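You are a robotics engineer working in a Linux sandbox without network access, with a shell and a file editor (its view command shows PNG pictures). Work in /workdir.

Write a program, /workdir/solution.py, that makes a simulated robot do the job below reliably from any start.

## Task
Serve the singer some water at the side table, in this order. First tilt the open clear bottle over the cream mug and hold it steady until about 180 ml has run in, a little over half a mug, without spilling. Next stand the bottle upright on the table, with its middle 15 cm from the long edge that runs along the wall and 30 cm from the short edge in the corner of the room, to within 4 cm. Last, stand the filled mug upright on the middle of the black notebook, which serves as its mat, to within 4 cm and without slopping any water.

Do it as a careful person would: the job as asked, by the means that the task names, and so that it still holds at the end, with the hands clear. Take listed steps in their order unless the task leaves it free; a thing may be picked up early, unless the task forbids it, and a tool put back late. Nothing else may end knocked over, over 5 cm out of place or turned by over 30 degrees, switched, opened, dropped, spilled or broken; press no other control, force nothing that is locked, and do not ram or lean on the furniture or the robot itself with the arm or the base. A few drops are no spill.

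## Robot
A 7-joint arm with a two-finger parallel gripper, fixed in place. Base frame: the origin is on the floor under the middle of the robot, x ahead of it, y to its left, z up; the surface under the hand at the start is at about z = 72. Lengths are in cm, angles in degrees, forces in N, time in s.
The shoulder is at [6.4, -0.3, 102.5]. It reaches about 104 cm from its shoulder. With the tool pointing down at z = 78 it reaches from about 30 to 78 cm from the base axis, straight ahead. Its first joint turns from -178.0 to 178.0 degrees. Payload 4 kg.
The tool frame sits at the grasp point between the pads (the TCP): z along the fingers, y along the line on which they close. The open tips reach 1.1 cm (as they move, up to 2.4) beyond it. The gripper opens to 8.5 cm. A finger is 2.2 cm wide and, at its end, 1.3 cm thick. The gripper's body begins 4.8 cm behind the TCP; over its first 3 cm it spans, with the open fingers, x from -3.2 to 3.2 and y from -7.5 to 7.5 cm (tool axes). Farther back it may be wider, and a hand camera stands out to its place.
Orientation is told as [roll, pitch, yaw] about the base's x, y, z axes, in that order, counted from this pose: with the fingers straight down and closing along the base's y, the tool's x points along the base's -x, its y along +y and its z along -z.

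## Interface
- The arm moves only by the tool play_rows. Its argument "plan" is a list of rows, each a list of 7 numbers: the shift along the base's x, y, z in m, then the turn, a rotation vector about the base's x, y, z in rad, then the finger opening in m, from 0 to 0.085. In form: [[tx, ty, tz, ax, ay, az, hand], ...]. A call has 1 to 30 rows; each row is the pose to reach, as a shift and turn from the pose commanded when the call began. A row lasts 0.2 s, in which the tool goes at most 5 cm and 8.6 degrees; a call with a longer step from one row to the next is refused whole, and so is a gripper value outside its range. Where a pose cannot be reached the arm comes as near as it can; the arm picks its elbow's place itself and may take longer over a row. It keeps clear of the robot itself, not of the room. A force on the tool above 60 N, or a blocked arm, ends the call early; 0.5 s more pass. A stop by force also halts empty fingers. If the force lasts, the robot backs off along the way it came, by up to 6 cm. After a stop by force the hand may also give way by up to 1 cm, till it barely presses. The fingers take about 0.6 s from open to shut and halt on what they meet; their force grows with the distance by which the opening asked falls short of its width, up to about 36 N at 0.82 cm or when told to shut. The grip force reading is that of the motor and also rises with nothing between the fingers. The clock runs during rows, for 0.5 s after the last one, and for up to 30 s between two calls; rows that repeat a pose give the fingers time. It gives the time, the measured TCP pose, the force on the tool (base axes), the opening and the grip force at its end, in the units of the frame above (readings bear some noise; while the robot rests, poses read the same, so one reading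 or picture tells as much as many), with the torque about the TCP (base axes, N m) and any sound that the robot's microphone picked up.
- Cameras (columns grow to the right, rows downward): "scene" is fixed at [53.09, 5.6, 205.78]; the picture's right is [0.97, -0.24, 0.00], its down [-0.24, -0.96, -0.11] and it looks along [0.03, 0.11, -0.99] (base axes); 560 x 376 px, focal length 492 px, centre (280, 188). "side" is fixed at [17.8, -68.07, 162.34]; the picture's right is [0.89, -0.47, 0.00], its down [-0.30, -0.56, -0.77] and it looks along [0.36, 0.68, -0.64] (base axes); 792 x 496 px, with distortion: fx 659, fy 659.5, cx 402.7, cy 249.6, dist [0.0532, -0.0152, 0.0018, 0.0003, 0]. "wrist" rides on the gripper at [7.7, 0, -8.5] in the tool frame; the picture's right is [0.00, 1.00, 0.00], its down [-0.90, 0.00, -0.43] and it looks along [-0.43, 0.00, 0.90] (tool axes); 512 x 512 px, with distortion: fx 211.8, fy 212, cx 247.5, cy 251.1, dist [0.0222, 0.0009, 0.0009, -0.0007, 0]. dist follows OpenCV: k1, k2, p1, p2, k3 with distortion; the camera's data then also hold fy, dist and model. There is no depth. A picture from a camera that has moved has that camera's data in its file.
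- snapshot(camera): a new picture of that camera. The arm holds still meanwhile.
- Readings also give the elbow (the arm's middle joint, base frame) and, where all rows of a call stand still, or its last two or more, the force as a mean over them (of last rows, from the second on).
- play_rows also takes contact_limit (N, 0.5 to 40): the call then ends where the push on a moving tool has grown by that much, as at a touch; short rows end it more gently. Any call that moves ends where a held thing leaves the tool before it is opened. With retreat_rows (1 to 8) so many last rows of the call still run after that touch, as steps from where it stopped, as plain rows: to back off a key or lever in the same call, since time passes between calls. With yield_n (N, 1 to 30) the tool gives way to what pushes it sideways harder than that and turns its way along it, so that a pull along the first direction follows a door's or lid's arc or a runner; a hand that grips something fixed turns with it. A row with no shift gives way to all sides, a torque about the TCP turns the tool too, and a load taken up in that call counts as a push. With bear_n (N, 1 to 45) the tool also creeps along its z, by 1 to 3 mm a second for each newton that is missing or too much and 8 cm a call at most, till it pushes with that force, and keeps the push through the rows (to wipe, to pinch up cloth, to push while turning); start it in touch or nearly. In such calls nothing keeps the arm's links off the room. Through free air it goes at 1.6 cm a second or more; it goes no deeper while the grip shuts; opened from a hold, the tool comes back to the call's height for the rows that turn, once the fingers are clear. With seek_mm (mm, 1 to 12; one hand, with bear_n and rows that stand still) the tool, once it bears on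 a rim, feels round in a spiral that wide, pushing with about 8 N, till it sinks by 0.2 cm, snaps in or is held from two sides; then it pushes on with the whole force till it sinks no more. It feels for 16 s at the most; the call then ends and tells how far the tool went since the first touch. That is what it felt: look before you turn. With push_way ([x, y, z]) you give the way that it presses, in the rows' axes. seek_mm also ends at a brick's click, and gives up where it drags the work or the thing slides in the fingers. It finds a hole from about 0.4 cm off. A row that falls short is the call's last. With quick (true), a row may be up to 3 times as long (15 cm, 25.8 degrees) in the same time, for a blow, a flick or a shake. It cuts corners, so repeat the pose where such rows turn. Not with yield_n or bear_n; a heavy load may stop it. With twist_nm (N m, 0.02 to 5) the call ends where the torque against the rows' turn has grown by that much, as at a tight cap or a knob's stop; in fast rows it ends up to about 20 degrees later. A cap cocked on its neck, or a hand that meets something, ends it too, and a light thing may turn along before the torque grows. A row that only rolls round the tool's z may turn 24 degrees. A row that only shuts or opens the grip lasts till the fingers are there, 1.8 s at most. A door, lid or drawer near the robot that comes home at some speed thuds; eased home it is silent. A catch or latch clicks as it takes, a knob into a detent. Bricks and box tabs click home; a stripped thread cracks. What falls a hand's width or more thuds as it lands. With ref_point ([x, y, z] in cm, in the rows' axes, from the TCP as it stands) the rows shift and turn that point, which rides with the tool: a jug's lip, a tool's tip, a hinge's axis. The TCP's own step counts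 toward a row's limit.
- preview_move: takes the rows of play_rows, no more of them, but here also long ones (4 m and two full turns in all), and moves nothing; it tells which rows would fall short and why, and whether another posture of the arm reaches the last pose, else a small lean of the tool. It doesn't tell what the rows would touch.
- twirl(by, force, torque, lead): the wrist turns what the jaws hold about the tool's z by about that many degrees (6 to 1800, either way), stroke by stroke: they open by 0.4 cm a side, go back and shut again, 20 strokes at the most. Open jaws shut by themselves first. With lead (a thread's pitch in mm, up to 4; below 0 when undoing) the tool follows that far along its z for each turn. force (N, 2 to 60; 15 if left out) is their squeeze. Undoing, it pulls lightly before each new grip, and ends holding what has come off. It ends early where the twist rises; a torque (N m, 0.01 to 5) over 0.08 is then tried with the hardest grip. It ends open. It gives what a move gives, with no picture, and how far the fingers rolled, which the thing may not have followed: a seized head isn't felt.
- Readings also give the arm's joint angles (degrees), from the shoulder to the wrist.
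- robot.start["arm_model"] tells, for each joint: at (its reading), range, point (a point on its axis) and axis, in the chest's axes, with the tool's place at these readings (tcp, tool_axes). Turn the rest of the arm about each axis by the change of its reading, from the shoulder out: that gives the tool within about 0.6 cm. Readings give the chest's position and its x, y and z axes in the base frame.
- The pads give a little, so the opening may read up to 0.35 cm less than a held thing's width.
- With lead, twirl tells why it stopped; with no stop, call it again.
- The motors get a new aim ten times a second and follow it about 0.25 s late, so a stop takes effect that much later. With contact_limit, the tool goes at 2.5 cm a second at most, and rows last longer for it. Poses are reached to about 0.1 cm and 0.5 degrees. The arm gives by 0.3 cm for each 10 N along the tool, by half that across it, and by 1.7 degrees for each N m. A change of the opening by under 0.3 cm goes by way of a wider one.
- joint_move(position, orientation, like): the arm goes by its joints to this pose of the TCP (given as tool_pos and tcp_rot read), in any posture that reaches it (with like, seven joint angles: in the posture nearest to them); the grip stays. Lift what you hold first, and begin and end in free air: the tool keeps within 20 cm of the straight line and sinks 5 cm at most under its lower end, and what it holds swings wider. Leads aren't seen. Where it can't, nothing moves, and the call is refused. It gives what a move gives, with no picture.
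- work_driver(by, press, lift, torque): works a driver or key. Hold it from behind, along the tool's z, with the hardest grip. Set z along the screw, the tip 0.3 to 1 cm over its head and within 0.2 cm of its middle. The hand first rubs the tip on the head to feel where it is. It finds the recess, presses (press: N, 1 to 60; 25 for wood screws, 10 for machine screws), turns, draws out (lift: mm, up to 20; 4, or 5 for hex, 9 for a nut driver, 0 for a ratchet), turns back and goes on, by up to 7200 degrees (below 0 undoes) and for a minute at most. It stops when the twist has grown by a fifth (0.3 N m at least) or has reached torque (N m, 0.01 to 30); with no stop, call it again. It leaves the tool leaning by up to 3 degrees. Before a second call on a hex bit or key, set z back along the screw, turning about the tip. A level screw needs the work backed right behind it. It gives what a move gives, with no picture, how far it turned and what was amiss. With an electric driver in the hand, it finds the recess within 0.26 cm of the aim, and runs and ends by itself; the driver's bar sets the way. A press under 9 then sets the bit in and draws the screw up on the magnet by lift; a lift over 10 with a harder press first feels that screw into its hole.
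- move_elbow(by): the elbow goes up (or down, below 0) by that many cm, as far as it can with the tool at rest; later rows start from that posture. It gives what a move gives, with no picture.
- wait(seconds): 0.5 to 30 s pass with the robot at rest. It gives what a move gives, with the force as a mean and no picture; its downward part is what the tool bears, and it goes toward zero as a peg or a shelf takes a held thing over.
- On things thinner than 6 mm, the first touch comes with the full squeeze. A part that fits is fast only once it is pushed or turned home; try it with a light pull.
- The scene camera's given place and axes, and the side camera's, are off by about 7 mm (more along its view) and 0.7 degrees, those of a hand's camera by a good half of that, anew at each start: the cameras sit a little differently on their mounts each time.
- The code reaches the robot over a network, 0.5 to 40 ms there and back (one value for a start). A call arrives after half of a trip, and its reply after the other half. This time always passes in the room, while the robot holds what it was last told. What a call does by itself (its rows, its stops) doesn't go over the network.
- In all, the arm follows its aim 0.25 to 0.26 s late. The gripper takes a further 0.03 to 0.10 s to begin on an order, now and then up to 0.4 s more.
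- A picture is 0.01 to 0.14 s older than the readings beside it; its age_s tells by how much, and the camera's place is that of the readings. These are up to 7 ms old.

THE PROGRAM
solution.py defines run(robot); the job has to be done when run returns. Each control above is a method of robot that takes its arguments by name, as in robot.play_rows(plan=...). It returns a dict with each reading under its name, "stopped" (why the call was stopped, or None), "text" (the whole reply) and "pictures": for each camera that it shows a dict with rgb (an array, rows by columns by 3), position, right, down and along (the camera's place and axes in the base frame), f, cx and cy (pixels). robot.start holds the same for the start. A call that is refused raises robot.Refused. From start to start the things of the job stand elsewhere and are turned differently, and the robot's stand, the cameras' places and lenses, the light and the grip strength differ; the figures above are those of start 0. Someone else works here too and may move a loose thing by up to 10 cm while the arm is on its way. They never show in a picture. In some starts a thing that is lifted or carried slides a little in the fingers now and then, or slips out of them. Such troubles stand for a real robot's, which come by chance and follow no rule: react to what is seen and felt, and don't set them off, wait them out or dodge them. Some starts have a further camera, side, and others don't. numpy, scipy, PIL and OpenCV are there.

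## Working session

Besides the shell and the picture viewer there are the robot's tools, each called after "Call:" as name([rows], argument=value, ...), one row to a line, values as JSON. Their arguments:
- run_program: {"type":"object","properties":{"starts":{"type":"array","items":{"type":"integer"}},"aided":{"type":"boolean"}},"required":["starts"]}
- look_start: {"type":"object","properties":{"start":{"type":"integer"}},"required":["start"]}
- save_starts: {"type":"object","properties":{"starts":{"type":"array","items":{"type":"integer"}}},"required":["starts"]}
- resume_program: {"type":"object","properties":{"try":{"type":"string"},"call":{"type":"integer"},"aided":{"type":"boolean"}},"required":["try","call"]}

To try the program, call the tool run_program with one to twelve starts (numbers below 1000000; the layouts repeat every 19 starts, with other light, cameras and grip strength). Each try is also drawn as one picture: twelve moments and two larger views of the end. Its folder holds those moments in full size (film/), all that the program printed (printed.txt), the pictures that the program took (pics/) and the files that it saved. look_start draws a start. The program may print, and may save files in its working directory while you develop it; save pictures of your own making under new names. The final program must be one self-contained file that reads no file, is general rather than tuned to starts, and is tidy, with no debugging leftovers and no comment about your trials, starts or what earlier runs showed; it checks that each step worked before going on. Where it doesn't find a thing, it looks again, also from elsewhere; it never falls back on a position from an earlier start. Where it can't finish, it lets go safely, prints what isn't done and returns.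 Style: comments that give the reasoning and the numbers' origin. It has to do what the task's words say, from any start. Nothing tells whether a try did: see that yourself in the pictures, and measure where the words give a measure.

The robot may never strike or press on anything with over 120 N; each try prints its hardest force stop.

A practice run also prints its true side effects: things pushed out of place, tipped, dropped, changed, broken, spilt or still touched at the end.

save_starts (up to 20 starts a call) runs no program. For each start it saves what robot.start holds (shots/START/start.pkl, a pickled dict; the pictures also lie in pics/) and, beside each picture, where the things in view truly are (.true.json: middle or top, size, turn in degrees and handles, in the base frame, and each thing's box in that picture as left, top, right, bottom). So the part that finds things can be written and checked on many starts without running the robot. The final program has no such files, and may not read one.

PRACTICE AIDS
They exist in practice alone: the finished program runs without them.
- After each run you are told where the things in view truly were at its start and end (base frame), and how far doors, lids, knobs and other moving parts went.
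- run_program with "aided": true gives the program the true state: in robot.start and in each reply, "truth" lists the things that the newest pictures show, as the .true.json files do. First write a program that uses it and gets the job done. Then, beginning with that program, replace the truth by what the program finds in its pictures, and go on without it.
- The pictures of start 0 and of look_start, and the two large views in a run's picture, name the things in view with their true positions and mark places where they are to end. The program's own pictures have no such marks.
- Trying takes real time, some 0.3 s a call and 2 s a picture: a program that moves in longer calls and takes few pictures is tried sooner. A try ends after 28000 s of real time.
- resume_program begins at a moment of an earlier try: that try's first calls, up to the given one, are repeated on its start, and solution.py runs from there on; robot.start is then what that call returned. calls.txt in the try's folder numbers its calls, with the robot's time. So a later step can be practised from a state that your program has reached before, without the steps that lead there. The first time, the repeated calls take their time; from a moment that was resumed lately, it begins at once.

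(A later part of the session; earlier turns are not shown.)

```bash
cd /workdir; cat src/a_head.py src/exec_part.py src/d_eyes.py
```

```text
"""Pour 180 ml from the bottle into the mug, stand the bottle on its spot, and
stand the mug on the notebook.

Lengths are in cm and forces in N.  Angles are in radians unless a name or a
comment says degrees.  Poses are 4x4 matrices in the base frame.
"""
from collections import Counter, namedtuple
from copy import copy
from itertools import combinations, product

import cv2
import numpy as np
from scipy.spatial.transform import Rotation

# ---------------------------------------------------------------- the task
POUR_ML = 180.0
SPOT = (30.0, 15.0)       # from the short edge in the corner, from the edge at the wall

# ------------------------------------------------- measured sizes of things
TABLE_Z, TABLE_LENGTH, TABLE_DEPTH = 72.0, 115.5, 52.3
WALL_GAP = (3.0, 0.5)     # free beyond the short edge and the long edge
BOTTLE_R, BOTTLE_H, LIP_R = 3.2, 21.3, 1.3
MUG_R, MUG_H = 3.9, 9.5
POT_R, POT_H = 4.0, 9.8
CAP_R, CAP_H = 1.6, 1.3
BOOK_SIZE, BOOK_H = (15.5, 21.0), 1.3
RADII = {"book": 7.0, "pot": POT_R, "cap": CAP_R, "mug": MUG_R, "bottle": BOTTLE_R}
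OPEN = 8.5
# Things are carried this high.  That clears the notebook, and what slips in the fingers
# comes to stand on the table before it can leave them.
CLEAR = 2.8


class Trouble(Exception):
    """A step cannot be done safely."""


# ------------------------------------------------------------------ geometry
def unit(angle):
    """Level unit vectors with these headings."""
    return np.stack([np.cos(angle), np.sin(angle)], -1)


def heading(v):
    return np.arctan2(v[..., 1], v[..., 0])


def wrap(angle):
    return (angle + np.pi) % (2 * np.pi) - np.pi


def lifted(xy, z):
    """Points from level coordinates and heights."""
    xy, z = np.asarray(xy, float), np.asarray(z, float)
    return np.stack(np.broadcast_arrays(xy[..., 0], xy[..., 1], z), -1)


def pose(position=(0, 0, 0), turn=(0, 0, 0)):
    """Poses from positions and rotation vectors."""
    position, turn = np.broadcast_arrays(np.asarray(position, float), np.array(turn, float))
    out = np.zeros(position.shape[:-1] + (4, 4))
    out[..., :3, :3] = Rotation.from_rotvec(turn.reshape(-1, 3).copy()).as_matrix().reshape(
        position.shape + (3,))
    out[..., :3, 3] = position
    out[..., 3, 3] = 1
    return out


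def upright(xy, z, yaw):
    """Pose of a thing that stands upright with the middle of its foot at xy, z."""
    return pose(lifted(xy, z), lifted((0, 0), yaw))


def hold(pitch, height):
    """The tool in the frame of an upright thing: on its axis at this height,
    pointing along the thing's x and down by pitch, the hand camera on top."""
    pitch = np.asarray(pitch, float)
    forward = pose(lifted((0, 0), height), (pitch + np.pi / 2)[..., None] * [0, 1, 0])
    return forward @ pose(turn=(0, 0, np.pi))


def shifted(poses, by):
    out = poses.copy()
    out[..., :3, 3] += by
    return out


def apply(poses, points):
    """Points given in each pose's frame, in the base frame."""
    return points @ poses[..., :3, :3].swapaxes(-1, -2) + poses[..., None, :3, 3]


def turn_between(a, b):
    """Rotation vectors, in base axes, that turn poses a into poses b."""
    change = b[..., :3, :3] @ a[..., :3, :3].swapaxes(-1, -2)
    return Rotation.from_matrix(change.reshape(-1, 3, 3)).as_rotvec().reshape(change.shape[:-1])


class Table:
    """The table top: u runs from the corner along the wall, v away from the wall."""

    def __init__(self, corner, yaw):
        self.corner, self.yaw = np.asarray(corner, float), float(yaw)
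        self.axes = np.array([unit(yaw), unit(yaw - np.pi / 2)])

    def uv(self, xy):
        return (np.asarray(xy)[..., :2] - self.corner) @ self.axes.T

    def xy(self, uv):
        return self.corner + np.asarray(uv) @ self.axes

    def outside(self, xy):
        """Distance beyond the nearest edge, below 0 on the top."""
        half = np.array([TABLE_LENGTH, TABLE_DEPTH]) / 2
        return (np.abs(self.uv(xy) - half) - half).max(-1)


# A thing's place: the middle of its foot, and the heading of its handle or its short side.
Place = namedtuple("Place", "xy yaw", defaults=[None])


def beyond_book(xy, book):
    """Distance beyond the notebook's nearest edge, below 0 on its cover."""
    offset = (xy - book.xy) @ unit(book.yaw + np.array([0, np.pi / 2])).T
    return (np.abs(offset) - np.array(BOOK_SIZE) / 2).max(-1)


def standing_height(xy, book):
    return TABLE_Z + BOOK_H * (beyond_book(xy, book) < 0)


# ------------------------------------------------------------------- moving
class Hand:
    """The robot's controls, in terms of poses and paths."""

    def __init__(self, robot):
        self.robot, self.state, self.opening = robot, robot.start, OPEN
        self.load = None      # the name of what is held
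        self.grip = None      # the tool in that thing's frame
        self.first_grip = None
        self.commanded = self.tool

    @property
    def tool(self):
        turn = Rotation.from_euler("xyz", self.state["tcp_rot"], degrees=True)
        out = pose(self.state["tool_pos"])
        out[:3, :3] = turn.as_matrix() @ TOOL_DOWN
        return out

    @property
    def foot(self):
        """The pose of what is held."""
        return self.tool @ np.linalg.inv(self.grip)

    @property
    def slide(self):
        """How far what is held has moved in the fingers; a turn of 8 degrees counts as 1.2."""
        return max(self.grip[2, 3] - self.first_grip[2, 3],
                   8.5 * np.linalg.norm(turn_between(self.grip, self.first_grip)))

    @property
    def q(self):
        return np.radians(self.state["joint angles"])

    def play(self, poses, **options):
        """One row per pose.  Tells whether the call was stopped."""
        rows = np.c_[(poses - self.commanded)[:, :3, 3] / 100, turn_between(self.commanded, poses),
                     np.full(len(poses), self.opening / 100)]
        reply = self.robot.play_rows(plan=rows.tolist(), **options)
        self.take_reply(reply, poses[-1])
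        return bool(reply["stopped"])

    def take_reply(self, reply, goal):
        """Keep the readings of a call, and make sure that it went as it should."""
        narrowed, self.state = self.state["grip_width"] - reply["grip_width"], reply
        # A push of 20 N would bend the arm by less than this.
        short = pose_error(self.tool, goal) > 1.0
        self.commanded = self.tool if short or reply["stopped"] else goal
        if self.load and narrowed > 0.5:
            name = self.load
            # The thinnest part that the fingers could still hold is the bottle's neck.
            if reply["grip_width"] < 1.5 * LIP_R:
                self.load = None
            raise Trouble(f"the {name} slipped in the fingers")
        if short and not reply["stopped"]:
            raise Trouble("a move fell short")

    def spans(self, name):
        """Whether the fingers are on this thing's wall.  They press in by about 0.4 cm."""
        return -0.9 < self.state["grip_width"] - 2 * RADII[name] < 0.3

    def glide(self, path, speed=14.0, degrees_a_second=25.0):
        """Follow a path from rest to rest, gently enough for open water."""
        self.come_to(path(0))
        length, degrees = extent(path)
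        if length < 0.25 and degrees < 0.1:
            return
        rows = 5 * max(length / speed, degrees / degrees_a_second, np.sqrt(length / 5), 0.6)
        calls = int(np.ceil(rows / 30))
        ease = (1 - np.cos(np.linspace(0, np.pi, int(np.ceil(rows / calls)) + 1)[1:])) / 2
        for call in range(calls):
            poses = np.array([path((call + s) / calls).reshape(4, 4) for s in ease])
            if self.play(poses):
                raise Trouble(f"a move was {self.state['stopped']}")

    def move_to(self, goal):
        self.glide(straight(self.commanded, goal.reshape(4, 4)))

    def come_to(self, goal):
        if pose_error(self.commanded, goal) > 0.5:
            self.move_to(goal)

    def feel_along(self, path, force=1.0, step=0.5):
        """Follow a path slowly, in rows of this length, and tell whether that was cut short
        by a change of force.  A touch does that, and so does a load that the table takes over."""
        self.come_to(path(0))
        length, degrees = extent(path)
        rows = int(np.ceil(max(2, length / step, degrees / 3)))
        for marks in np.array_split(np.linspace(0, 1, rows + 1)[1:], int(np.ceil(rows / 30))):
            if self.play(np.array([path(s).reshape(4, 4) for s in marks]), contact_limit=force):
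                return True
        return False

    def feel_toward(self, goal, **options):
        return self.feel_along(straight(self.commanded, goal), **options)

    def take_posture(self, arm, q):
        goal = arm.forward(q[None])[0][0]
        angles = Rotation.from_matrix(goal[:3, :3] @ TOOL_DOWN).as_euler("xyz", degrees=True)
        self.take_reply(self.robot.joint_move(position=goal[:3, 3].tolist(), orientation=angles.tolist(),
                                              like=np.degrees(q).tolist()), goal)
        if self.state["stopped"]:
            raise Trouble(f"a move was {self.state['stopped']}")

    def shut(self):
        self.opening = 0.0
        self.play(np.array([self.commanded] * 3))

    def open(self):
        self.load, self.opening = None, OPEN
        self.play(np.array([self.commanded] * 3))

    def weight(self, seconds):
        """The downward force on the tool, as a mean over this time.  Its noise is about
        0.13 N in a mean over 1 s, and falls with the root of the time."""
        self.take_reply(self.robot.wait(seconds=seconds), self.commanded)
        return -self.state["mean force"][2]


class Eyes:
    """Knows where the table and the things on it are, and keeps that up to date."""

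    def __init__(self, robot, arm, hand):
        self.robot, self.arm, self.hand = robot, arm, hand
        self.cameras = list(robot.start["pictures"])
        self.shift = np.zeros(3)      # of the hand camera on its mount
        self.corrections = {}         # of the fixed cameras
        self.table, self.things = None, {}

    def view(self, camera, picture=None):
        picture = picture or self.robot.snapshot(camera=camera)["pictures"][camera]
        view, hand = View(camera, picture), self.hand
        view.tool = hand.tool
        view.move(self.correction(view))
        cover_robot(view, self.arm, hand.q, hand.state["grip_width"])
        if hand.load:
            view.cover(hull_points(hand.load, hand.foot), margin=2)
        return view

    def correction(self, view):
        if view.camera == "wrist":
            return pose(view.tool[:3, :3] @ self.shift)
        return self.corrections.get(view.camera, np.eye(4))

    def calibrate_hand_camera(self, views):
        """From views that were taken before any correction; they are corrected too."""
        self.shift = camera_shift(views, views[-1].tool)
        for view in views:
            view.move(self.correction(view))

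    def calibrate_fixed_camera(self, view):
        """Bring a fixed camera into line with what the hand camera has found."""
        def cues_at(gap):
            places = {**self.things, "table": Place(self.table.corner, self.table.yaw)}
            return [cue for name, (xy, yaw) in places.items()
                    for cue in CUES[name](view, xy[None], np.array([yaw or 0.0]), gap)]

        middle = upright(self.table.xy((TABLE_LENGTH / 2, TABLE_DEPTH / 2)), TABLE_Z, 0)
        freedoms = np.diag([1, 1, 0.7, 0.007, 0.007, 0.012])
        motion = best_motion(view, cues_at, middle, freedoms, (2, 1.4, 1, 0.7, 0.5, 0.3, 0.2, 0.1))[0]
        self.corrections[view.camera] = np.linalg.inv(motion) @ self.correction(view)

    def hull(self, name):
        xy, yaw = self.things[name]
        return hull_points(name, upright(xy, standing_height(xy, self.things["book"]), yaw or 0.0))

    def track(self, name, views):
        """Confirm a thing's place, or find where it has been moved to.  Gives False where
        these views don't show it, and raises Trouble where they show that it is gone."""
        others = [other for other in self.things if other not in (name, "book")]
        views = [view.without(*map(self.hull, others)) for view in views]
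        old = self.things[name]
        if name != "book":
            # The cues are laid out for things on the bare table.
            for view in views:
                view.move(pose((0, 0, TABLE_Z - standing_height(old.xy, self.things["book"]))))
        found = sight(name, views, old, (0.5, 0.25, 0.12))
        if found.belief < 0.45:
            # It may have been moved by up to 10 cm.
            steps = np.arange(-12, 12.1, 2 if name == "book" else 1)
            xy = old.xy + grid(steps, steps)
            xy = xy[(self.table.outside(xy) < 0) & (np.linalg.norm(xy - old.xy, axis=1) < 12.5)]
            elsewhere = search(name, views, xy, 2)[0]
            if elsewhere.belief > max(0.38, found.belief + 0.15):
                found = elsewhere
        DBG(name, found, old)
        if found.belief < 0.25:
            if found.seen > 0.9 and found.belief < 0.15 and name in ("bottle", "mug", "book"):
                raise Trouble(f"the {name} is not where it was")
            return False
        (xy, yaw), step = found.place, found.place.xy - old.xy
        moved = np.linalg.norm(step) > 2
        if len(views) == 1 and not moved:
            # One slanting view tells the distance poorly, so little is taken from it.
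            ray = lifted(xy, TABLE_Z + 8) - views[0].position
            level = ray[:2] / np.linalg.norm(ray)
            xy = xy - level * (step @ level)
        if name == "mug":
            yaw, clearness = handle_yaw(views, xy)
            if old.yaw is not None and not moved and clearness < 0.6:
                yaw = old.yaw
        self.things[name] = Place(xy, yaw)
        return True

    def update(self, *needed, cameras=None):
        """Look at all things again.  Tells whether the needed ones were seen."""
        views = [self.view(camera) for camera in cameras or self.cameras]
        seen = {name: self.track(name, views) for name in list(self.things)}
        return all(seen[name] for name in needed)

    def grip_offset(self):
        """How far the held thing's ring or rim has moved forward and up from where the
        hand's grip has it; None if the picture doesn't show it."""
        view = self.view("wrist")
        view.covered[:] = 0
        (forward, _, up), score = held_offset(self.hand.load, view, self.hand.foot)
        DBG("grip", forward, up, score)
        return np.array([forward, up]) if score > 0.27 else None

    def check_grip(self):
        """Bring the hand's grip up to date.  Tells whether the held thing was seen."""
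        hand, offset = self.hand, self.grip_offset()
        if offset is None:
            return False
        # What is less than the measuring error is left alone.
        forward, up = offset * (np.abs(offset).max() > 0.3)
        if hand.load == "mug":
            change = pose((forward, 0, up))
        else:
            # The bottle's neck is far from the pads; it goes sideways by a turn about them.
            pads = pose(hand.grip[:3, 3])
            lever = RING_BAND[1] + up - pads[2, 3]
            turn = np.arctan2(forward, lever)
            change = (pads @ pose(turn=(0, turn, 0)) @ np.linalg.inv(pads)
                      @ pose((0, 0, np.hypot(forward, lever) - lever + up)))
        hand.grip = np.linalg.inv(change) @ hand.grip
        DBG("held", hand.grip[:3, 3], np.degrees(np.arcsin(-hand.grip[2, 2])))
        return True
```

```bash
cd /workdir; cat src/b_motion.py
```

```text
# ------------------------------------------------------------ the arm's model
SHOULDER_XY = np.array([6.0, 0.0])
TOOL_DOWN = np.diag([-1.0, 1.0, -1.0])    # tool axes at roll = pitch = yaw = 0


class Arm:
    """Kinematics from the robot's own arm model, for many postures at once."""

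    def __init__(self, start):
        model, chest = start["arm_model"], np.array(start["chest position"])
        self.at = np.radians(model["at"])
        self.low, self.high = np.radians(model["range"]).T
        self.points = np.array(model["point"] + [model["tcp"]]) + chest
        self.axes = np.array(model["axis"])
        self.axes /= np.linalg.norm(self.axes, axis=1, keepdims=True)
        self.tool_axes = np.array(model["tool_axes"]).T
        self.skew = np.array([np.cross(np.eye(3), axis) for axis in self.axes])

    def forward(self, q):
        """Tool poses, points on the joints, and the joints' axes."""
        change = (q - self.at)[..., None, None]
        turn, point = np.eye(3), np.tile(self.points[0], (len(q), 1))
        points, axes = np.empty((2, len(q), 7, 3))
        for i, skew in enumerate(self.skew):
            points[:, i], axes[:, i] = point, turn @ self.axes[i]
            turn = turn @ (np.eye(3) + np.sin(change[:, i]) * skew
                           + (1 - np.cos(change[:, i])) * (skew @ skew))
            point = point + turn @ (self.points[i + 1] - self.points[i])
        tool = np.tile(np.eye(4), (len(q), 1, 1))
        tool[:, :3, :3], tool[:, :3, 3] = turn @ self.tool_axes, point
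        return tool, points, axes

    def approach(self, q, goal, steps):
        """Steps of least joint motion toward the goals.  The robot's controller
        moves the same way, so this also foretells where the elbow will go."""
        for _ in range(steps):
            tool, points, axes = self.forward(q)
            lever = (tool[:, None, :3, 3] - points) / 100
            rates = np.concatenate([np.cross(axes, lever), axes], -1)
            miss = np.c_[(goal - tool)[:, :3, 3] / 100, turn_between(tool, goal)]
            gram = rates.swapaxes(1, 2) @ rates + 2e-5 * np.eye(6)
            step = (rates @ np.linalg.solve(gram, miss[..., None]))[..., 0]
            step /= np.maximum(1, np.abs(step).max(1, keepdims=True) / 0.6)
            q = np.clip(q + step, self.low, self.high)
        return q

    def postures(self, goals, each):
        """Several elbow-up postures for every goal; also which goal each belongs to."""
        which = np.repeat(np.arange(len(goals)), each)
        spread = np.random.default_rng(0).uniform(-1, 1, (len(which), 7))
        q = np.radians([0, 35, 0, 90, 0, 30, 0] + spread * [50, 35, 90, 30, 90, 70, 90])
        wrist = apply(goals[which], np.array([[0, 0, -31.0]]))[:, 0, :2]
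        q[:, 0] += heading(wrist - SHOULDER_XY)
        q = self.approach(q, goals[which], 16)
        reached = pose_error(self.forward(q)[0], goals[which]) < 0.05
        return q[reached], which[reached]


def pose_error(a, b):
    """How far points within 10 cm of the tool lie apart."""
    return (np.linalg.norm((a - b)[..., :3, 3], axis=-1)
            + 7 * np.linalg.norm((a - b)[..., :3, :3], axis=(-1, -2)))


# Spheres (x, y, z, radius) that cover the hand, in the tool frame, measured in side views.
HAND = np.array([
    (1.7, 0, -6.5, 1.9), (-1.7, 0, -6.5, 1.9), (0, 0, -9, 3.9), (0, 0, -13, 4.3),
    (0, 0, -17.5, 4.5), (0, 0, -22, 4.5),
    (0, 5.8, -8.3, 2.0), (0, -5.8, -8.3, 2.0),                          # outer links, which
    (0, 6.0, -5.3, 1.8), (0, -6.0, -5.3, 1.8),                          # stay wide in a grip
    (8.4, 0, -9.8, 2.3), (5.6, 2.6, -14, 2.7), (5.6, -2.6, -14, 2.7),   # cameras
    (-4.3, 0, -9.5, 2.9)])                                              # plug box
# The same for things in their own frame.
BOTTLE_BALLS = np.array([(0, 0, 2, 3.7), (0, 0, 6, 3.4), (0, 0, 9.5, 3.4), (0, 0, 13, 3.2),
                         (0, 0, 16, 2.4), (0, 0, 18.5, 1.7), (0, 0, 20.2, 1.6)])
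MUG_BALLS = np.array([(0, 0, 2.2, 4.4), (0, 0, 7.3, 4.4)])
HANDLE_BALL = np.array([5.8, 0, 5.5, 2.4])
# The robot's stand: its plate (x, y ranges and top), and the arm's foot and the mast
# as columns (x, y, radius, top).
PLATE = (np.array([-10.5, -13.0]), np.array([17.0, 20.0]), 74.2)
STAND = np.array([(6, 0, 6.5, 108), (-6, 17, 3, 200)])


def finger_balls(opening):
    half = opening / 2
    return np.array([(0, side * y, z, r) for side in (1, -1) for y, z, r in
                     [(half + 0.65, 0.3, 1.3), (half + 0.65, -1.8, 1.3), (half + 1.0, -4.2, 1.9)]])


def arm_balls(points):
    """Spheres over the upper arm, elbow, forearm and wrist."""
    shoulder, elbow, wrist = points[:, 1], points[:, 3], points[:, 5]
    centres = ([shoulder + (elbow - shoulder) * k for k in (0.4, 0.6, 0.8, 1.0)]
               + [elbow + (wrist - elbow) * k for k in (0.25, 0.5, 0.75, 1.0)]
               + [(wrist + points[:, 6]) / 2])
    return np.stack(centres, 1), np.array([5.5, 5.5, 7, 8, 6.5, 5.5, 6.5, 6.5, 4.5])


def columns(name, place):
    """Upright cylinders (x, y, radius, top) that cover a thing on the table."""
    parts = {"bottle": [(0, BOTTLE_R, 14), (0, 2.5, 17), (0, 1.7, BOTTLE_H)],
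             "mug": [(0, MUG_R, MUG_H)], "handle": [(4.7, 0.8, 9), (5.8, 0.8, 9), (6.9, 0.8, 8.3)],
             "pot": [(0, POT_R, POT_H)], "cap": [(0, CAP_R, CAP_H)]}.get(name, [])
    return [(*(place.xy + out * unit(place.yaw or 0.0)), radius, TABLE_Z + top)
            for out, radius, top in parts]


def column_gap(centres, radii, posts):
    """Least gap between each set of spheres and these columns."""
    gap = np.full(len(centres), 50.0)
    for x, y, radius, top in posts:
        side = np.hypot(centres[..., 0] - x, centres[..., 1] - y) - radius
        gap = np.minimum(gap, (corner_distance(side, centres[..., 2] - top) - radii).min(1))
    return gap


def corner_distance(side, above):
    return np.where((side > 0) & (above > 0), np.hypot(side, above), np.maximum(side, above))


# One stretch of motion.  path(s) gives the tool poses for s from 0 to 1; load gives the
# spheres of what is carried, in the tool frame; target names the thing that is being
# grasped or let go, which the fingers may come near.
Leg = namedtuple("Leg", "path steps opening load target", defaults=[OPEN, None, None])
# Plans under comparison: the arm's posture, the cost so far, and each plan's choices.
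Plans = namedtuple("Plans", "q cost choices")
UNSAFE = 1000.0


def risk(slack, comfortable):
    """Cost of a margin: none if it is comfortable, 10 when used up, UNSAFE beyond."""
    return 10 * np.maximum(0, 1 - slack / comfortable) ** 2 + UNSAFE * (slack < 0)


class Room:
    """What the arm has to keep clear of.  things maps names to places."""

    def __init__(self, arm, table, things):
        self.arm, self.table, self.things = arm, table, things

    def changed(self, **places):
        """The room with things stood elsewhere, or taken up (None)."""
        things = {**self.things, **places}
        return Room(self.arm, self.table, {k: v for k, v in things.items() if v is not None})

    def level(self, name):
        return standing_height(self.things[name].xy, self.things["book"])

    def differs_from(self, other):
        """Whether a thing stands so differently that plans have to be made anew."""
        return any(np.linalg.norm(place.xy - other.things[name].xy) > 1.5
                   for name, place in self.things.items())

    def posts(self, without=None):
        named = dict(self.things)
        if "mug" in named and named["mug"].yaw is not None:
            named["handle"] = named["mug"]
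        return [c for name, place in named.items() if name != without
                for c in columns(name, place)]

    def with_finger_room(self, xy):
        """This goal, shifted by up to 2 of the 4 cm allowed if a thing stands so near
        that the open fingers, which reach out 6.2 cm, would not pass it by 1.5 cm."""
        posts = np.array(self.posts()).reshape(-1, 4)
        away = xy - posts[:, :2]
        lack = np.maximum(0, 7.7 + posts[:, 2] - np.linalg.norm(away, axis=1))
        push = (lack * (posts[:, 3] > TABLE_Z + 5)) @ unit(heading(away))
        return xy + push / max(1, np.linalg.norm(push) / 2)

    def is_free(self, name, xy):
        """Whether this thing could stand flat on these places, clear of all others."""
        radius, book = RADII[name], beyond_book(xy, self.things["book"])
        flat = (np.abs(book) if name == "mug" else book) > radius + 0.5
        gap = column_gap(lifted(xy[:, None], TABLE_Z), radius, self.posts())
        return flat & (gap > 1) & (self.table.outside(xy) < -radius - 1)

    def wall_gap(self, centres, radii):
        return ((self.table.uv(centres) + WALL_GAP).min(-1) - radii).min(1)

    def top_gap(self, centres, radii):
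        """Gap to the stand's plate and to the table.  The notebook may lie anywhere on it,
        and until the things have been found, so may the bottle."""
        low, high, top = PLATE
        beside = np.maximum(low - centres[..., :2], centres[..., :2] - high).max(-1)
        level = TABLE_Z + (BOOK_H if self.things else BOTTLE_H)
        table = corner_distance(self.table.outside(centres), centres[..., 2] - level)
        return (np.minimum(table, corner_distance(beside, centres[..., 2] - top)) - radii).min(1)

    def posture_risk(self, q, tool, points, opening=OPEN, load=None, target=None):
        """The margins allow for what is known of each part's place: the hand's to
        under 1 cm, the elbow's and forearm's to about 2 cm."""
        limit = np.minimum(q - self.arm.low, self.arm.high - q).min(1)
        cost = risk(np.degrees(limit) - 3, 22)

        centres, radii = arm_balls(points)
        gap = np.minimum.reduce([
            self.wall_gap(centres, radii), self.top_gap(centres, radii),
            column_gap(centres, radii, self.posts() + [STAND[1]]),
            column_gap(centres[:, -3:], radii[-3:], STAND[:1])])
        cost += risk(gap - 2, 7)

        balls = np.vstack([HAND, finger_balls(opening)])
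        centres, radii = apply(tool, balls[:, :3]), balls[:, 3]
        gap = np.minimum.reduce([
            self.wall_gap(centres, radii), self.top_gap(centres, radii) + 1,
            column_gap(centres, radii, self.posts(target) + list(STAND))])
        cost += risk(gap - 0.5, 3)
        if target:
            body = slice(len(HAND))
            gap = column_gap(centres[:, body], radii[body], columns(target, self.things[target]))
            cost += risk(gap, 0.3)

        if load is not None:
            centres, radii = apply(tool, load[..., :3]), load[..., 3]
            gap = np.minimum(self.wall_gap(centres, radii),
                             column_gap(centres, radii, self.posts() + list(STAND)))
            cost += risk(gap + 0.3, 2.5)
            # Water is better carried over the table than over the floor.
            cost += np.clip(self.table.outside(centres[:, 0]) + 4, 0, 10)
        return cost

    def follow(self, q, legs):
        """Postures after these legs, and the legs' cost."""
        cost = np.zeros(len(q))
        for leg in legs:
            risks = []
            for s in np.linspace(0, 1, leg.steps + 1):
                goal, before = leg.path(s), q
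                q = self.arm.approach(q, goal, 2)
                tool, points, _ = self.arm.forward(q)
                stride = np.linalg.norm(q - before, axis=1)
                # Long strides of the joints mean that a singular posture is near.
                cost += 0.5 * stride + 20 * np.maximum(0, stride - 0.35)
                risks.append(self.posture_risk(q, tool, points, *leg[2:])
                             + UNSAFE * (pose_error(tool, goal) > 0.5))
            cost += (np.max(risks, 0) + np.mean(risks, 0)) / 2
        return q, cost

    def joint_path_cost(self, begin, end):
        """Cost of going straight in joint space, with an open, empty hand."""
        begin, end = np.broadcast_arrays(np.atleast_2d(begin), end)
        count = int(np.abs(end - begin).max() / 0.1) + 2
        q = np.linspace(begin, end, count + 1)[1:].reshape(-1, 7)
        tool, points, _ = self.arm.forward(q)
        risks = self.posture_risk(q, tool, points).reshape(count, -1)
        return risks.max(0) + np.linalg.norm(end - begin, axis=1)

    def route(self, begin, end):
        """Postures that lead safely from one posture to another, and their cost."""
        direct = self.joint_path_cost(begin, end)[0]
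        if direct < np.linalg.norm(end - begin) + 4:
            return [end], direct
        rng = np.random.default_rng(0)
        via = begin + rng.uniform(0.2, 0.8, (250, 1)) * (end - begin) + rng.normal(0, 0.5, (250, 7))
        via = np.clip(via, self.arm.low, self.arm.high)
        cost = self.joint_path_cost(begin, via) + self.joint_path_cost(via, end)
        return ([end], direct) if direct <= cost.min() else ([via[cost.argmin()], end], cost.min())


# -------------------------------------------------------------------- paths
def straight(a, b):
    shift, turn = (b - a)[..., :3, 3], turn_between(a, b)

    def path(s):
        out = shifted(a, s * shift)
        out[..., :3, :3] = pose(turn=s * turn)[..., :3, :3] @ a[..., :3, :3]
        return out
    return path


def extent(path):
    """A path's length and its turn in degrees, both reckoned at its fastest pace."""
    marks = np.array([path(s).reshape(4, 4) for s in np.linspace(0, 1, 13)])
    return (12 * np.linalg.norm(np.diff(marks[:, :3, 3], axis=0), axis=1).max(),
            12 * np.degrees(np.linalg.norm(turn_between(marks[:-1], marks[1:]), axis=1).max()))


def pieces(path, longest):
    """A path cut into equal pieces; none if it goes nowhere."""
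    length, degrees = extent(path)
    count = int(np.ceil(max(length - 0.05, (degrees - 0.5) / 6) / longest))
    return [lambda s, i=i: path((i + s) / count) for i in range(count)]


def carry_legs(foot, grip, xy, z, turn, height, bulge, opening, load):
    """Raise an upright thing to a height, take it over to xy while turning it about
    the vertical, on a curve that bulges away from the shoulder, and bring it to z."""
    begin, yaw = foot[..., :2, 3], heading(foot[..., :2, 0])
    outward = unit(heading((begin + xy) / 2 - SHOULDER_XY)) * bulge[..., None]

    def over(s):
        return upright(begin + s * (xy - begin) + 4 * s * (1 - s) * outward,
                       height, yaw + s * turn) @ grip

    end = upright(xy, z, yaw + turn) @ grip
    return [Leg(straight(foot @ grip, over(0)), 3, opening, load),
            Leg(over, 12, opening, load),
            Leg(straight(over(1), end), 3, opening, load)]


def way_in(name, grasp):
    """Three poses on the way to a grasp: above all things; near, with the finger tips some
    4 cm short; and at the entry.  The last 2.5 cm are level, so that the pads pass the
    thing where it is narrow, and then close in on its round wall at a flat angle."""
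    forward = unit(heading(np.cross(grasp[..., :3, 1], (0, 0, -1))))
    entry = shifted(grasp, lifted(-2.5 * forward, 0))
    near = shifted(entry, -7.5 * grasp[..., :3, 2] + (0, 0, 2.0 if name == "bottle" else 0))
    above = near.copy()
    above[..., 2, 3] = TABLE_Z + BOTTLE_H + 6
    return above, near, entry


def leave_legs(name, grasp):
    above, near, entry = way_in(name, grasp)
    return [Leg(straight(grasp, entry), 1, target=name), Leg(straight(entry, near), 3, target=name),
            Leg(straight(near, above), 3)]


def grip_height(name, pitch):
    """The bottle is held on its label, high enough for the hand camera to see its neck.
    The mug is held as deep as the palm allows, which begins 4.8 cm behind the grasp point."""
    if name == "bottle":
        return 10.0
    return MUG_H - np.minimum(3.2, (4.35 - MUG_R * np.cos(pitch)) / np.sin(pitch))


LAST_TILT = np.radians(97)


def pour_foot(mug, yaw, side, tilt):
    """The bottle's pose at this tilt.  yaw is its heading while upright, and side the
    direction of the tilt from that heading."""
    toward = unit(yaw + side)
    # The lip stays 1.2 cm short of the mug's middle, since the stream curves forward, and
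    # 2.2 cm over the rim.  While the bottle is still steep, it stays back and higher, so
    # that its foot clears the mug and the table.
    back = 1.2 + 11 * np.maximum(0, 1 - tilt / np.radians(65)) ** 2
    foot_clear = CLEAR + BOTTLE_H * np.cos(tilt) + (BOTTLE_R - LIP_R) * np.sin(tilt)
    lip = lifted(mug - back * toward, TABLE_Z + np.logaddexp(MUG_H + 2.2, foot_clear))
    leaning = pose(lip, lifted(unit(yaw + side + np.pi / 2) * tilt, 0)) @ upright((0, 0), 0, yaw)
    return leaning @ pose(-lifted(LIP_R * unit(side), BOTTLE_H))


def tilt_path(mug, yaw, side, grip, begin, end):
    return lambda s: pour_foot(mug, yaw, side, begin + s * (end - begin)) @ grip


def in_tool(grip, balls):
    """A held thing's spheres in the tool frame."""
    centres = apply(np.linalg.inv(grip), balls[..., :3])
    return np.concatenate([centres, np.broadcast_to(balls[..., 3:], centres[..., :1].shape)], -1)


# ----------------------------------------------------------------- planning
# Every step offers a few choices.  All are simulated from the best plans so far, so that
# a grasp is chosen with the steps after it in mind.
def branch(plans, **options):
    """Every plan with every combination of the options."""
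    grid = np.array(list(product(*options.values())), float)
    parent = np.repeat(np.arange(len(plans.q)), len(grid))
    out = subset(plans, parent)
    out.choices.update(zip(options, np.tile(grid, (len(plans.q), 1)).T))
    return out


def subset(plans, index):
    return Plans(plans.q[index], plans.cost[index],
                 {key: value[index] for key, value in plans.choices.items()})


def best(plans, count, *kinds, alike=2):
    """The cheapest safe plans, with only so many that are alike in the named choices."""
    order = [i for i in np.argsort(plans.cost) if plans.cost[i] < UNSAFE / 2]
    if not order:
        raise Trouble("no safe way was found")
    kept, seen = [], []
    for i in order:
        kind = [plans.choices[key][i] for key in kinds]
        if len(kept) < count and (not kinds or seen.count(kind) < alike):
            kept.append(i)
            seen.append(kind)
    return subset(plans, kept)


def weed_out(room, plans, legs, extra, count, *kinds):
    """Keep the plans that do best on these later legs, tried from a rough posture.
    That is much cheaper than following every plan all the way there."""
    rough = room.arm.approach(plans.q, legs[0].path(0), 8)
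    cost = plans.cost + room.follow(rough, legs)[1] + extra
    kept = best(Plans(plans.q, cost, {**plans.choices, "before": plans.cost}), count, *kinds)
    return Plans(kept.q, kept.choices["before"], kept.choices)


def advance(room, plans, legs, extra=0.0):
    q, cost = room.follow(plans.q, legs)
    return Plans(q, plans.cost + cost + extra, plans.choices)


def plan_grasp(room, name, q_now):
    """Grasps of the bottle or the mug, each with its posture and its way in."""
    place = room.things[name]
    pitches = np.radians([8, 18] if name == "bottle" else [90, 72, 55, 38, 20])
    pitch, yaw = np.array(list(product(pitches, np.radians(np.arange(0, 360, 10))))).T
    foot, grip = upright(place.xy, room.level(name), yaw), hold(pitch, grip_height(name, pitch))
    q, which = room.arm.postures(foot @ grip, 8)
    pitch, yaw, foot, grip = pitch[which], yaw[which], foot[which], grip[which]

    q_above, cost = room.follow(q, leave_legs(name, foot @ grip))
    cost += 0.5 * np.linalg.norm(q_above - q_now, axis=1)
    # A high elbow has the most room to swing either way.
    cost += 0.08 * (145 - room.arm.forward(q)[1][:, 3, 2])
    choices = dict(pitch=pitch, yaw=yaw, foot=foot, grip=grip, q_above=q_above)
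    if name == "mug":
        # Steep grasps reach deepest, and the handle should be far from both pads.
        choices["handle"] = place.yaw - yaw
        cost += 3 * np.cos(pitch) ** 2 + 4 * np.sin(choices["handle"]) ** 4
    # Every pitch is kept in the running: only the flatter ones reach far places.
    return best(best(Plans(q, cost, choices), 200, "pitch", "yaw"), 60, "pitch", alike=12)


def plan_view(room, xy, distance, q_now, facing=None):
    """A posture from which the hand camera sees this point from above, in the part of its
    picture that the fingers leave free; if it can, while it faces this way."""
    pitch, yaw = np.array(list(product(np.radians([50, 65, 80]),
                                       np.radians(np.arange(-90, 91, 15))))).T
    yaw += heading(xy - SHOULDER_XY)
    # That part lies straight along the tool's z from the camera, which is at x = 7.7, z = -8.5.
    goals = upright(xy, TABLE_Z, yaw) @ hold(pitch, 0) @ pose((-7.7, 0, 8.5 - distance))
    q, which = room.arm.postures(goals, 6)
    cost = room.posture_risk(q, *room.arm.forward(q)[:2]) + np.linalg.norm(q - q_now, axis=1)
    cost += 4 * np.cos(pitch[which]) + 0.08 * (145 - room.arm.forward(q)[1][:, 3, 2])
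    if facing is not None:
        cost += 4 * wrap(yaw[which] - facing) ** 2
    return best(Plans(q, cost, {}), 1).q[0]


def carry(name, plans, xy, z):
    """The legs that take the held thing to xy, z in the way that each plan has chosen."""
    c = plans.choices
    if name == "bottle":
        radius, balls = BOTTLE_R, BOTTLE_BALLS
    else:
        handle = np.tile(HANDLE_BALL, (len(plans.q), 1, 1))
        handle[:, 0, :2] = HANDLE_BALL[0] * unit(c["handle"])
        radius, balls = MUG_R, np.hstack([np.tile(MUG_BALLS, (len(handle), 1, 1)), handle])
    return carry_legs(c["foot"], c["grip"], xy, z, c["turn"], c["height"], c["bulge"],
                      2 * radius, in_tool(c["grip"], balls))


def with_turns(plans, xy, **options):
    """Turns about the vertical, round the one that keeps the arm's shape on the way to xy."""
    plans = branch(plans, turn=np.radians(np.arange(-100, 101, 20)), **options)
    c = plans.choices
    c["turn"] += wrap(heading(xy - SHOULDER_XY) - heading(c["foot"][:, :2, 3] - SHOULDER_XY))
    c["end_yaw"] = heading(c["foot"][:, :2, 0]) + c["turn"]
    return plans


def with_routes(plans):
    """Low, or over the mug, or over the bottle; straight or curved.  Also what each costs:
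    a slip from high up would spill the water, so going round is much better."""
    plans = branch(plans, height=TABLE_Z + CLEAR + np.array([0, POT_H, BOTTLE_H]),
                   bulge=[-20, -10, 0, 10, 20])
    c = plans.choices
    return plans, 3 * (c["height"] - TABLE_Z - CLEAR) + 0.005 * c["bulge"] ** 2


def plan_pour(room, plans):
    """Carry the bottle to the mug's side, tilt it and right it again."""
    mug = room.things["mug"].xy

    def tilting(plans):
        c = plans.choices
        return [Leg(tilt_path(mug, c["end_yaw"], c["side"], c["grip"], 0, LAST_TILT), 10,
                    2 * BOTTLE_R, in_tool(c["grip"], BOTTLE_BALLS))]

    # Tilted forward, the bottle turns between the pads, which hold only about 0.1 N m by
    # friction.  Tilted to the side, it lies on one of them.
    plans = with_turns(plans, mug, side=np.radians([-90, -70, -45, 0, 45, 70, 90]))
    plans = plans._replace(cost=plans.cost + 30 * np.cos(plans.choices["side"]) ** 2)
    plans = weed_out(room, plans, tilting(plans), np.abs(plans.choices["turn"]),
                     50, "end_yaw", "side")
    plans, extra = with_routes(plans)
    c = plans.choices
    beside = pour_foot(mug, c["end_yaw"], c["side"], 0)
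    plans = advance(room, plans, carry("bottle", plans, beside[:, :2, 3], beside[:, 2, 3]), extra)
    cost = plans.cost + room.follow(plans.q, tilting(plans))[1]
    return best(Plans(plans.q, cost, {**c, "beside": beside}), 16, "end_yaw", "side")


def plan_set_down(room, name, plans, xy):
    """Carry the held thing to xy, stand it there, and draw the hand away."""
    # The handle keeps its place relative to the hand, so the way in shows it to be clear.
    after = room.changed(**{name: Place(xy)})
    z = after.level(name)

    def leaving(plans):
        return leave_legs(name, upright(xy, z, plans.choices["end_yaw"]) @ plans.choices["grip"])

    plans = with_turns(plans, xy)
    plans = weed_out(after, plans, leaving(plans), np.abs(plans.choices["turn"]), 80)
    plans, extra = with_routes(plans)
    plans = advance(room, plans, carry(name, plans, xy, z), extra)
    return best(advance(after, plans, leaving(plans)), 1)


def plan_bottle(room, plans, spot):
    """Both of the bottle's steps.  The choices that come back are those up to the pouring."""
    poured = plan_pour(room, plans)
    onward = {**poured.choices, "foot": poured.choices["beside"], "pour": np.arange(len(poured.q))}
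    whole = plan_set_down(room, "bottle", Plans(poured.q, poured.cost, onward), spot)
    return subset(poured, whole.choices["pour"])._replace(cost=whole.cost)
```

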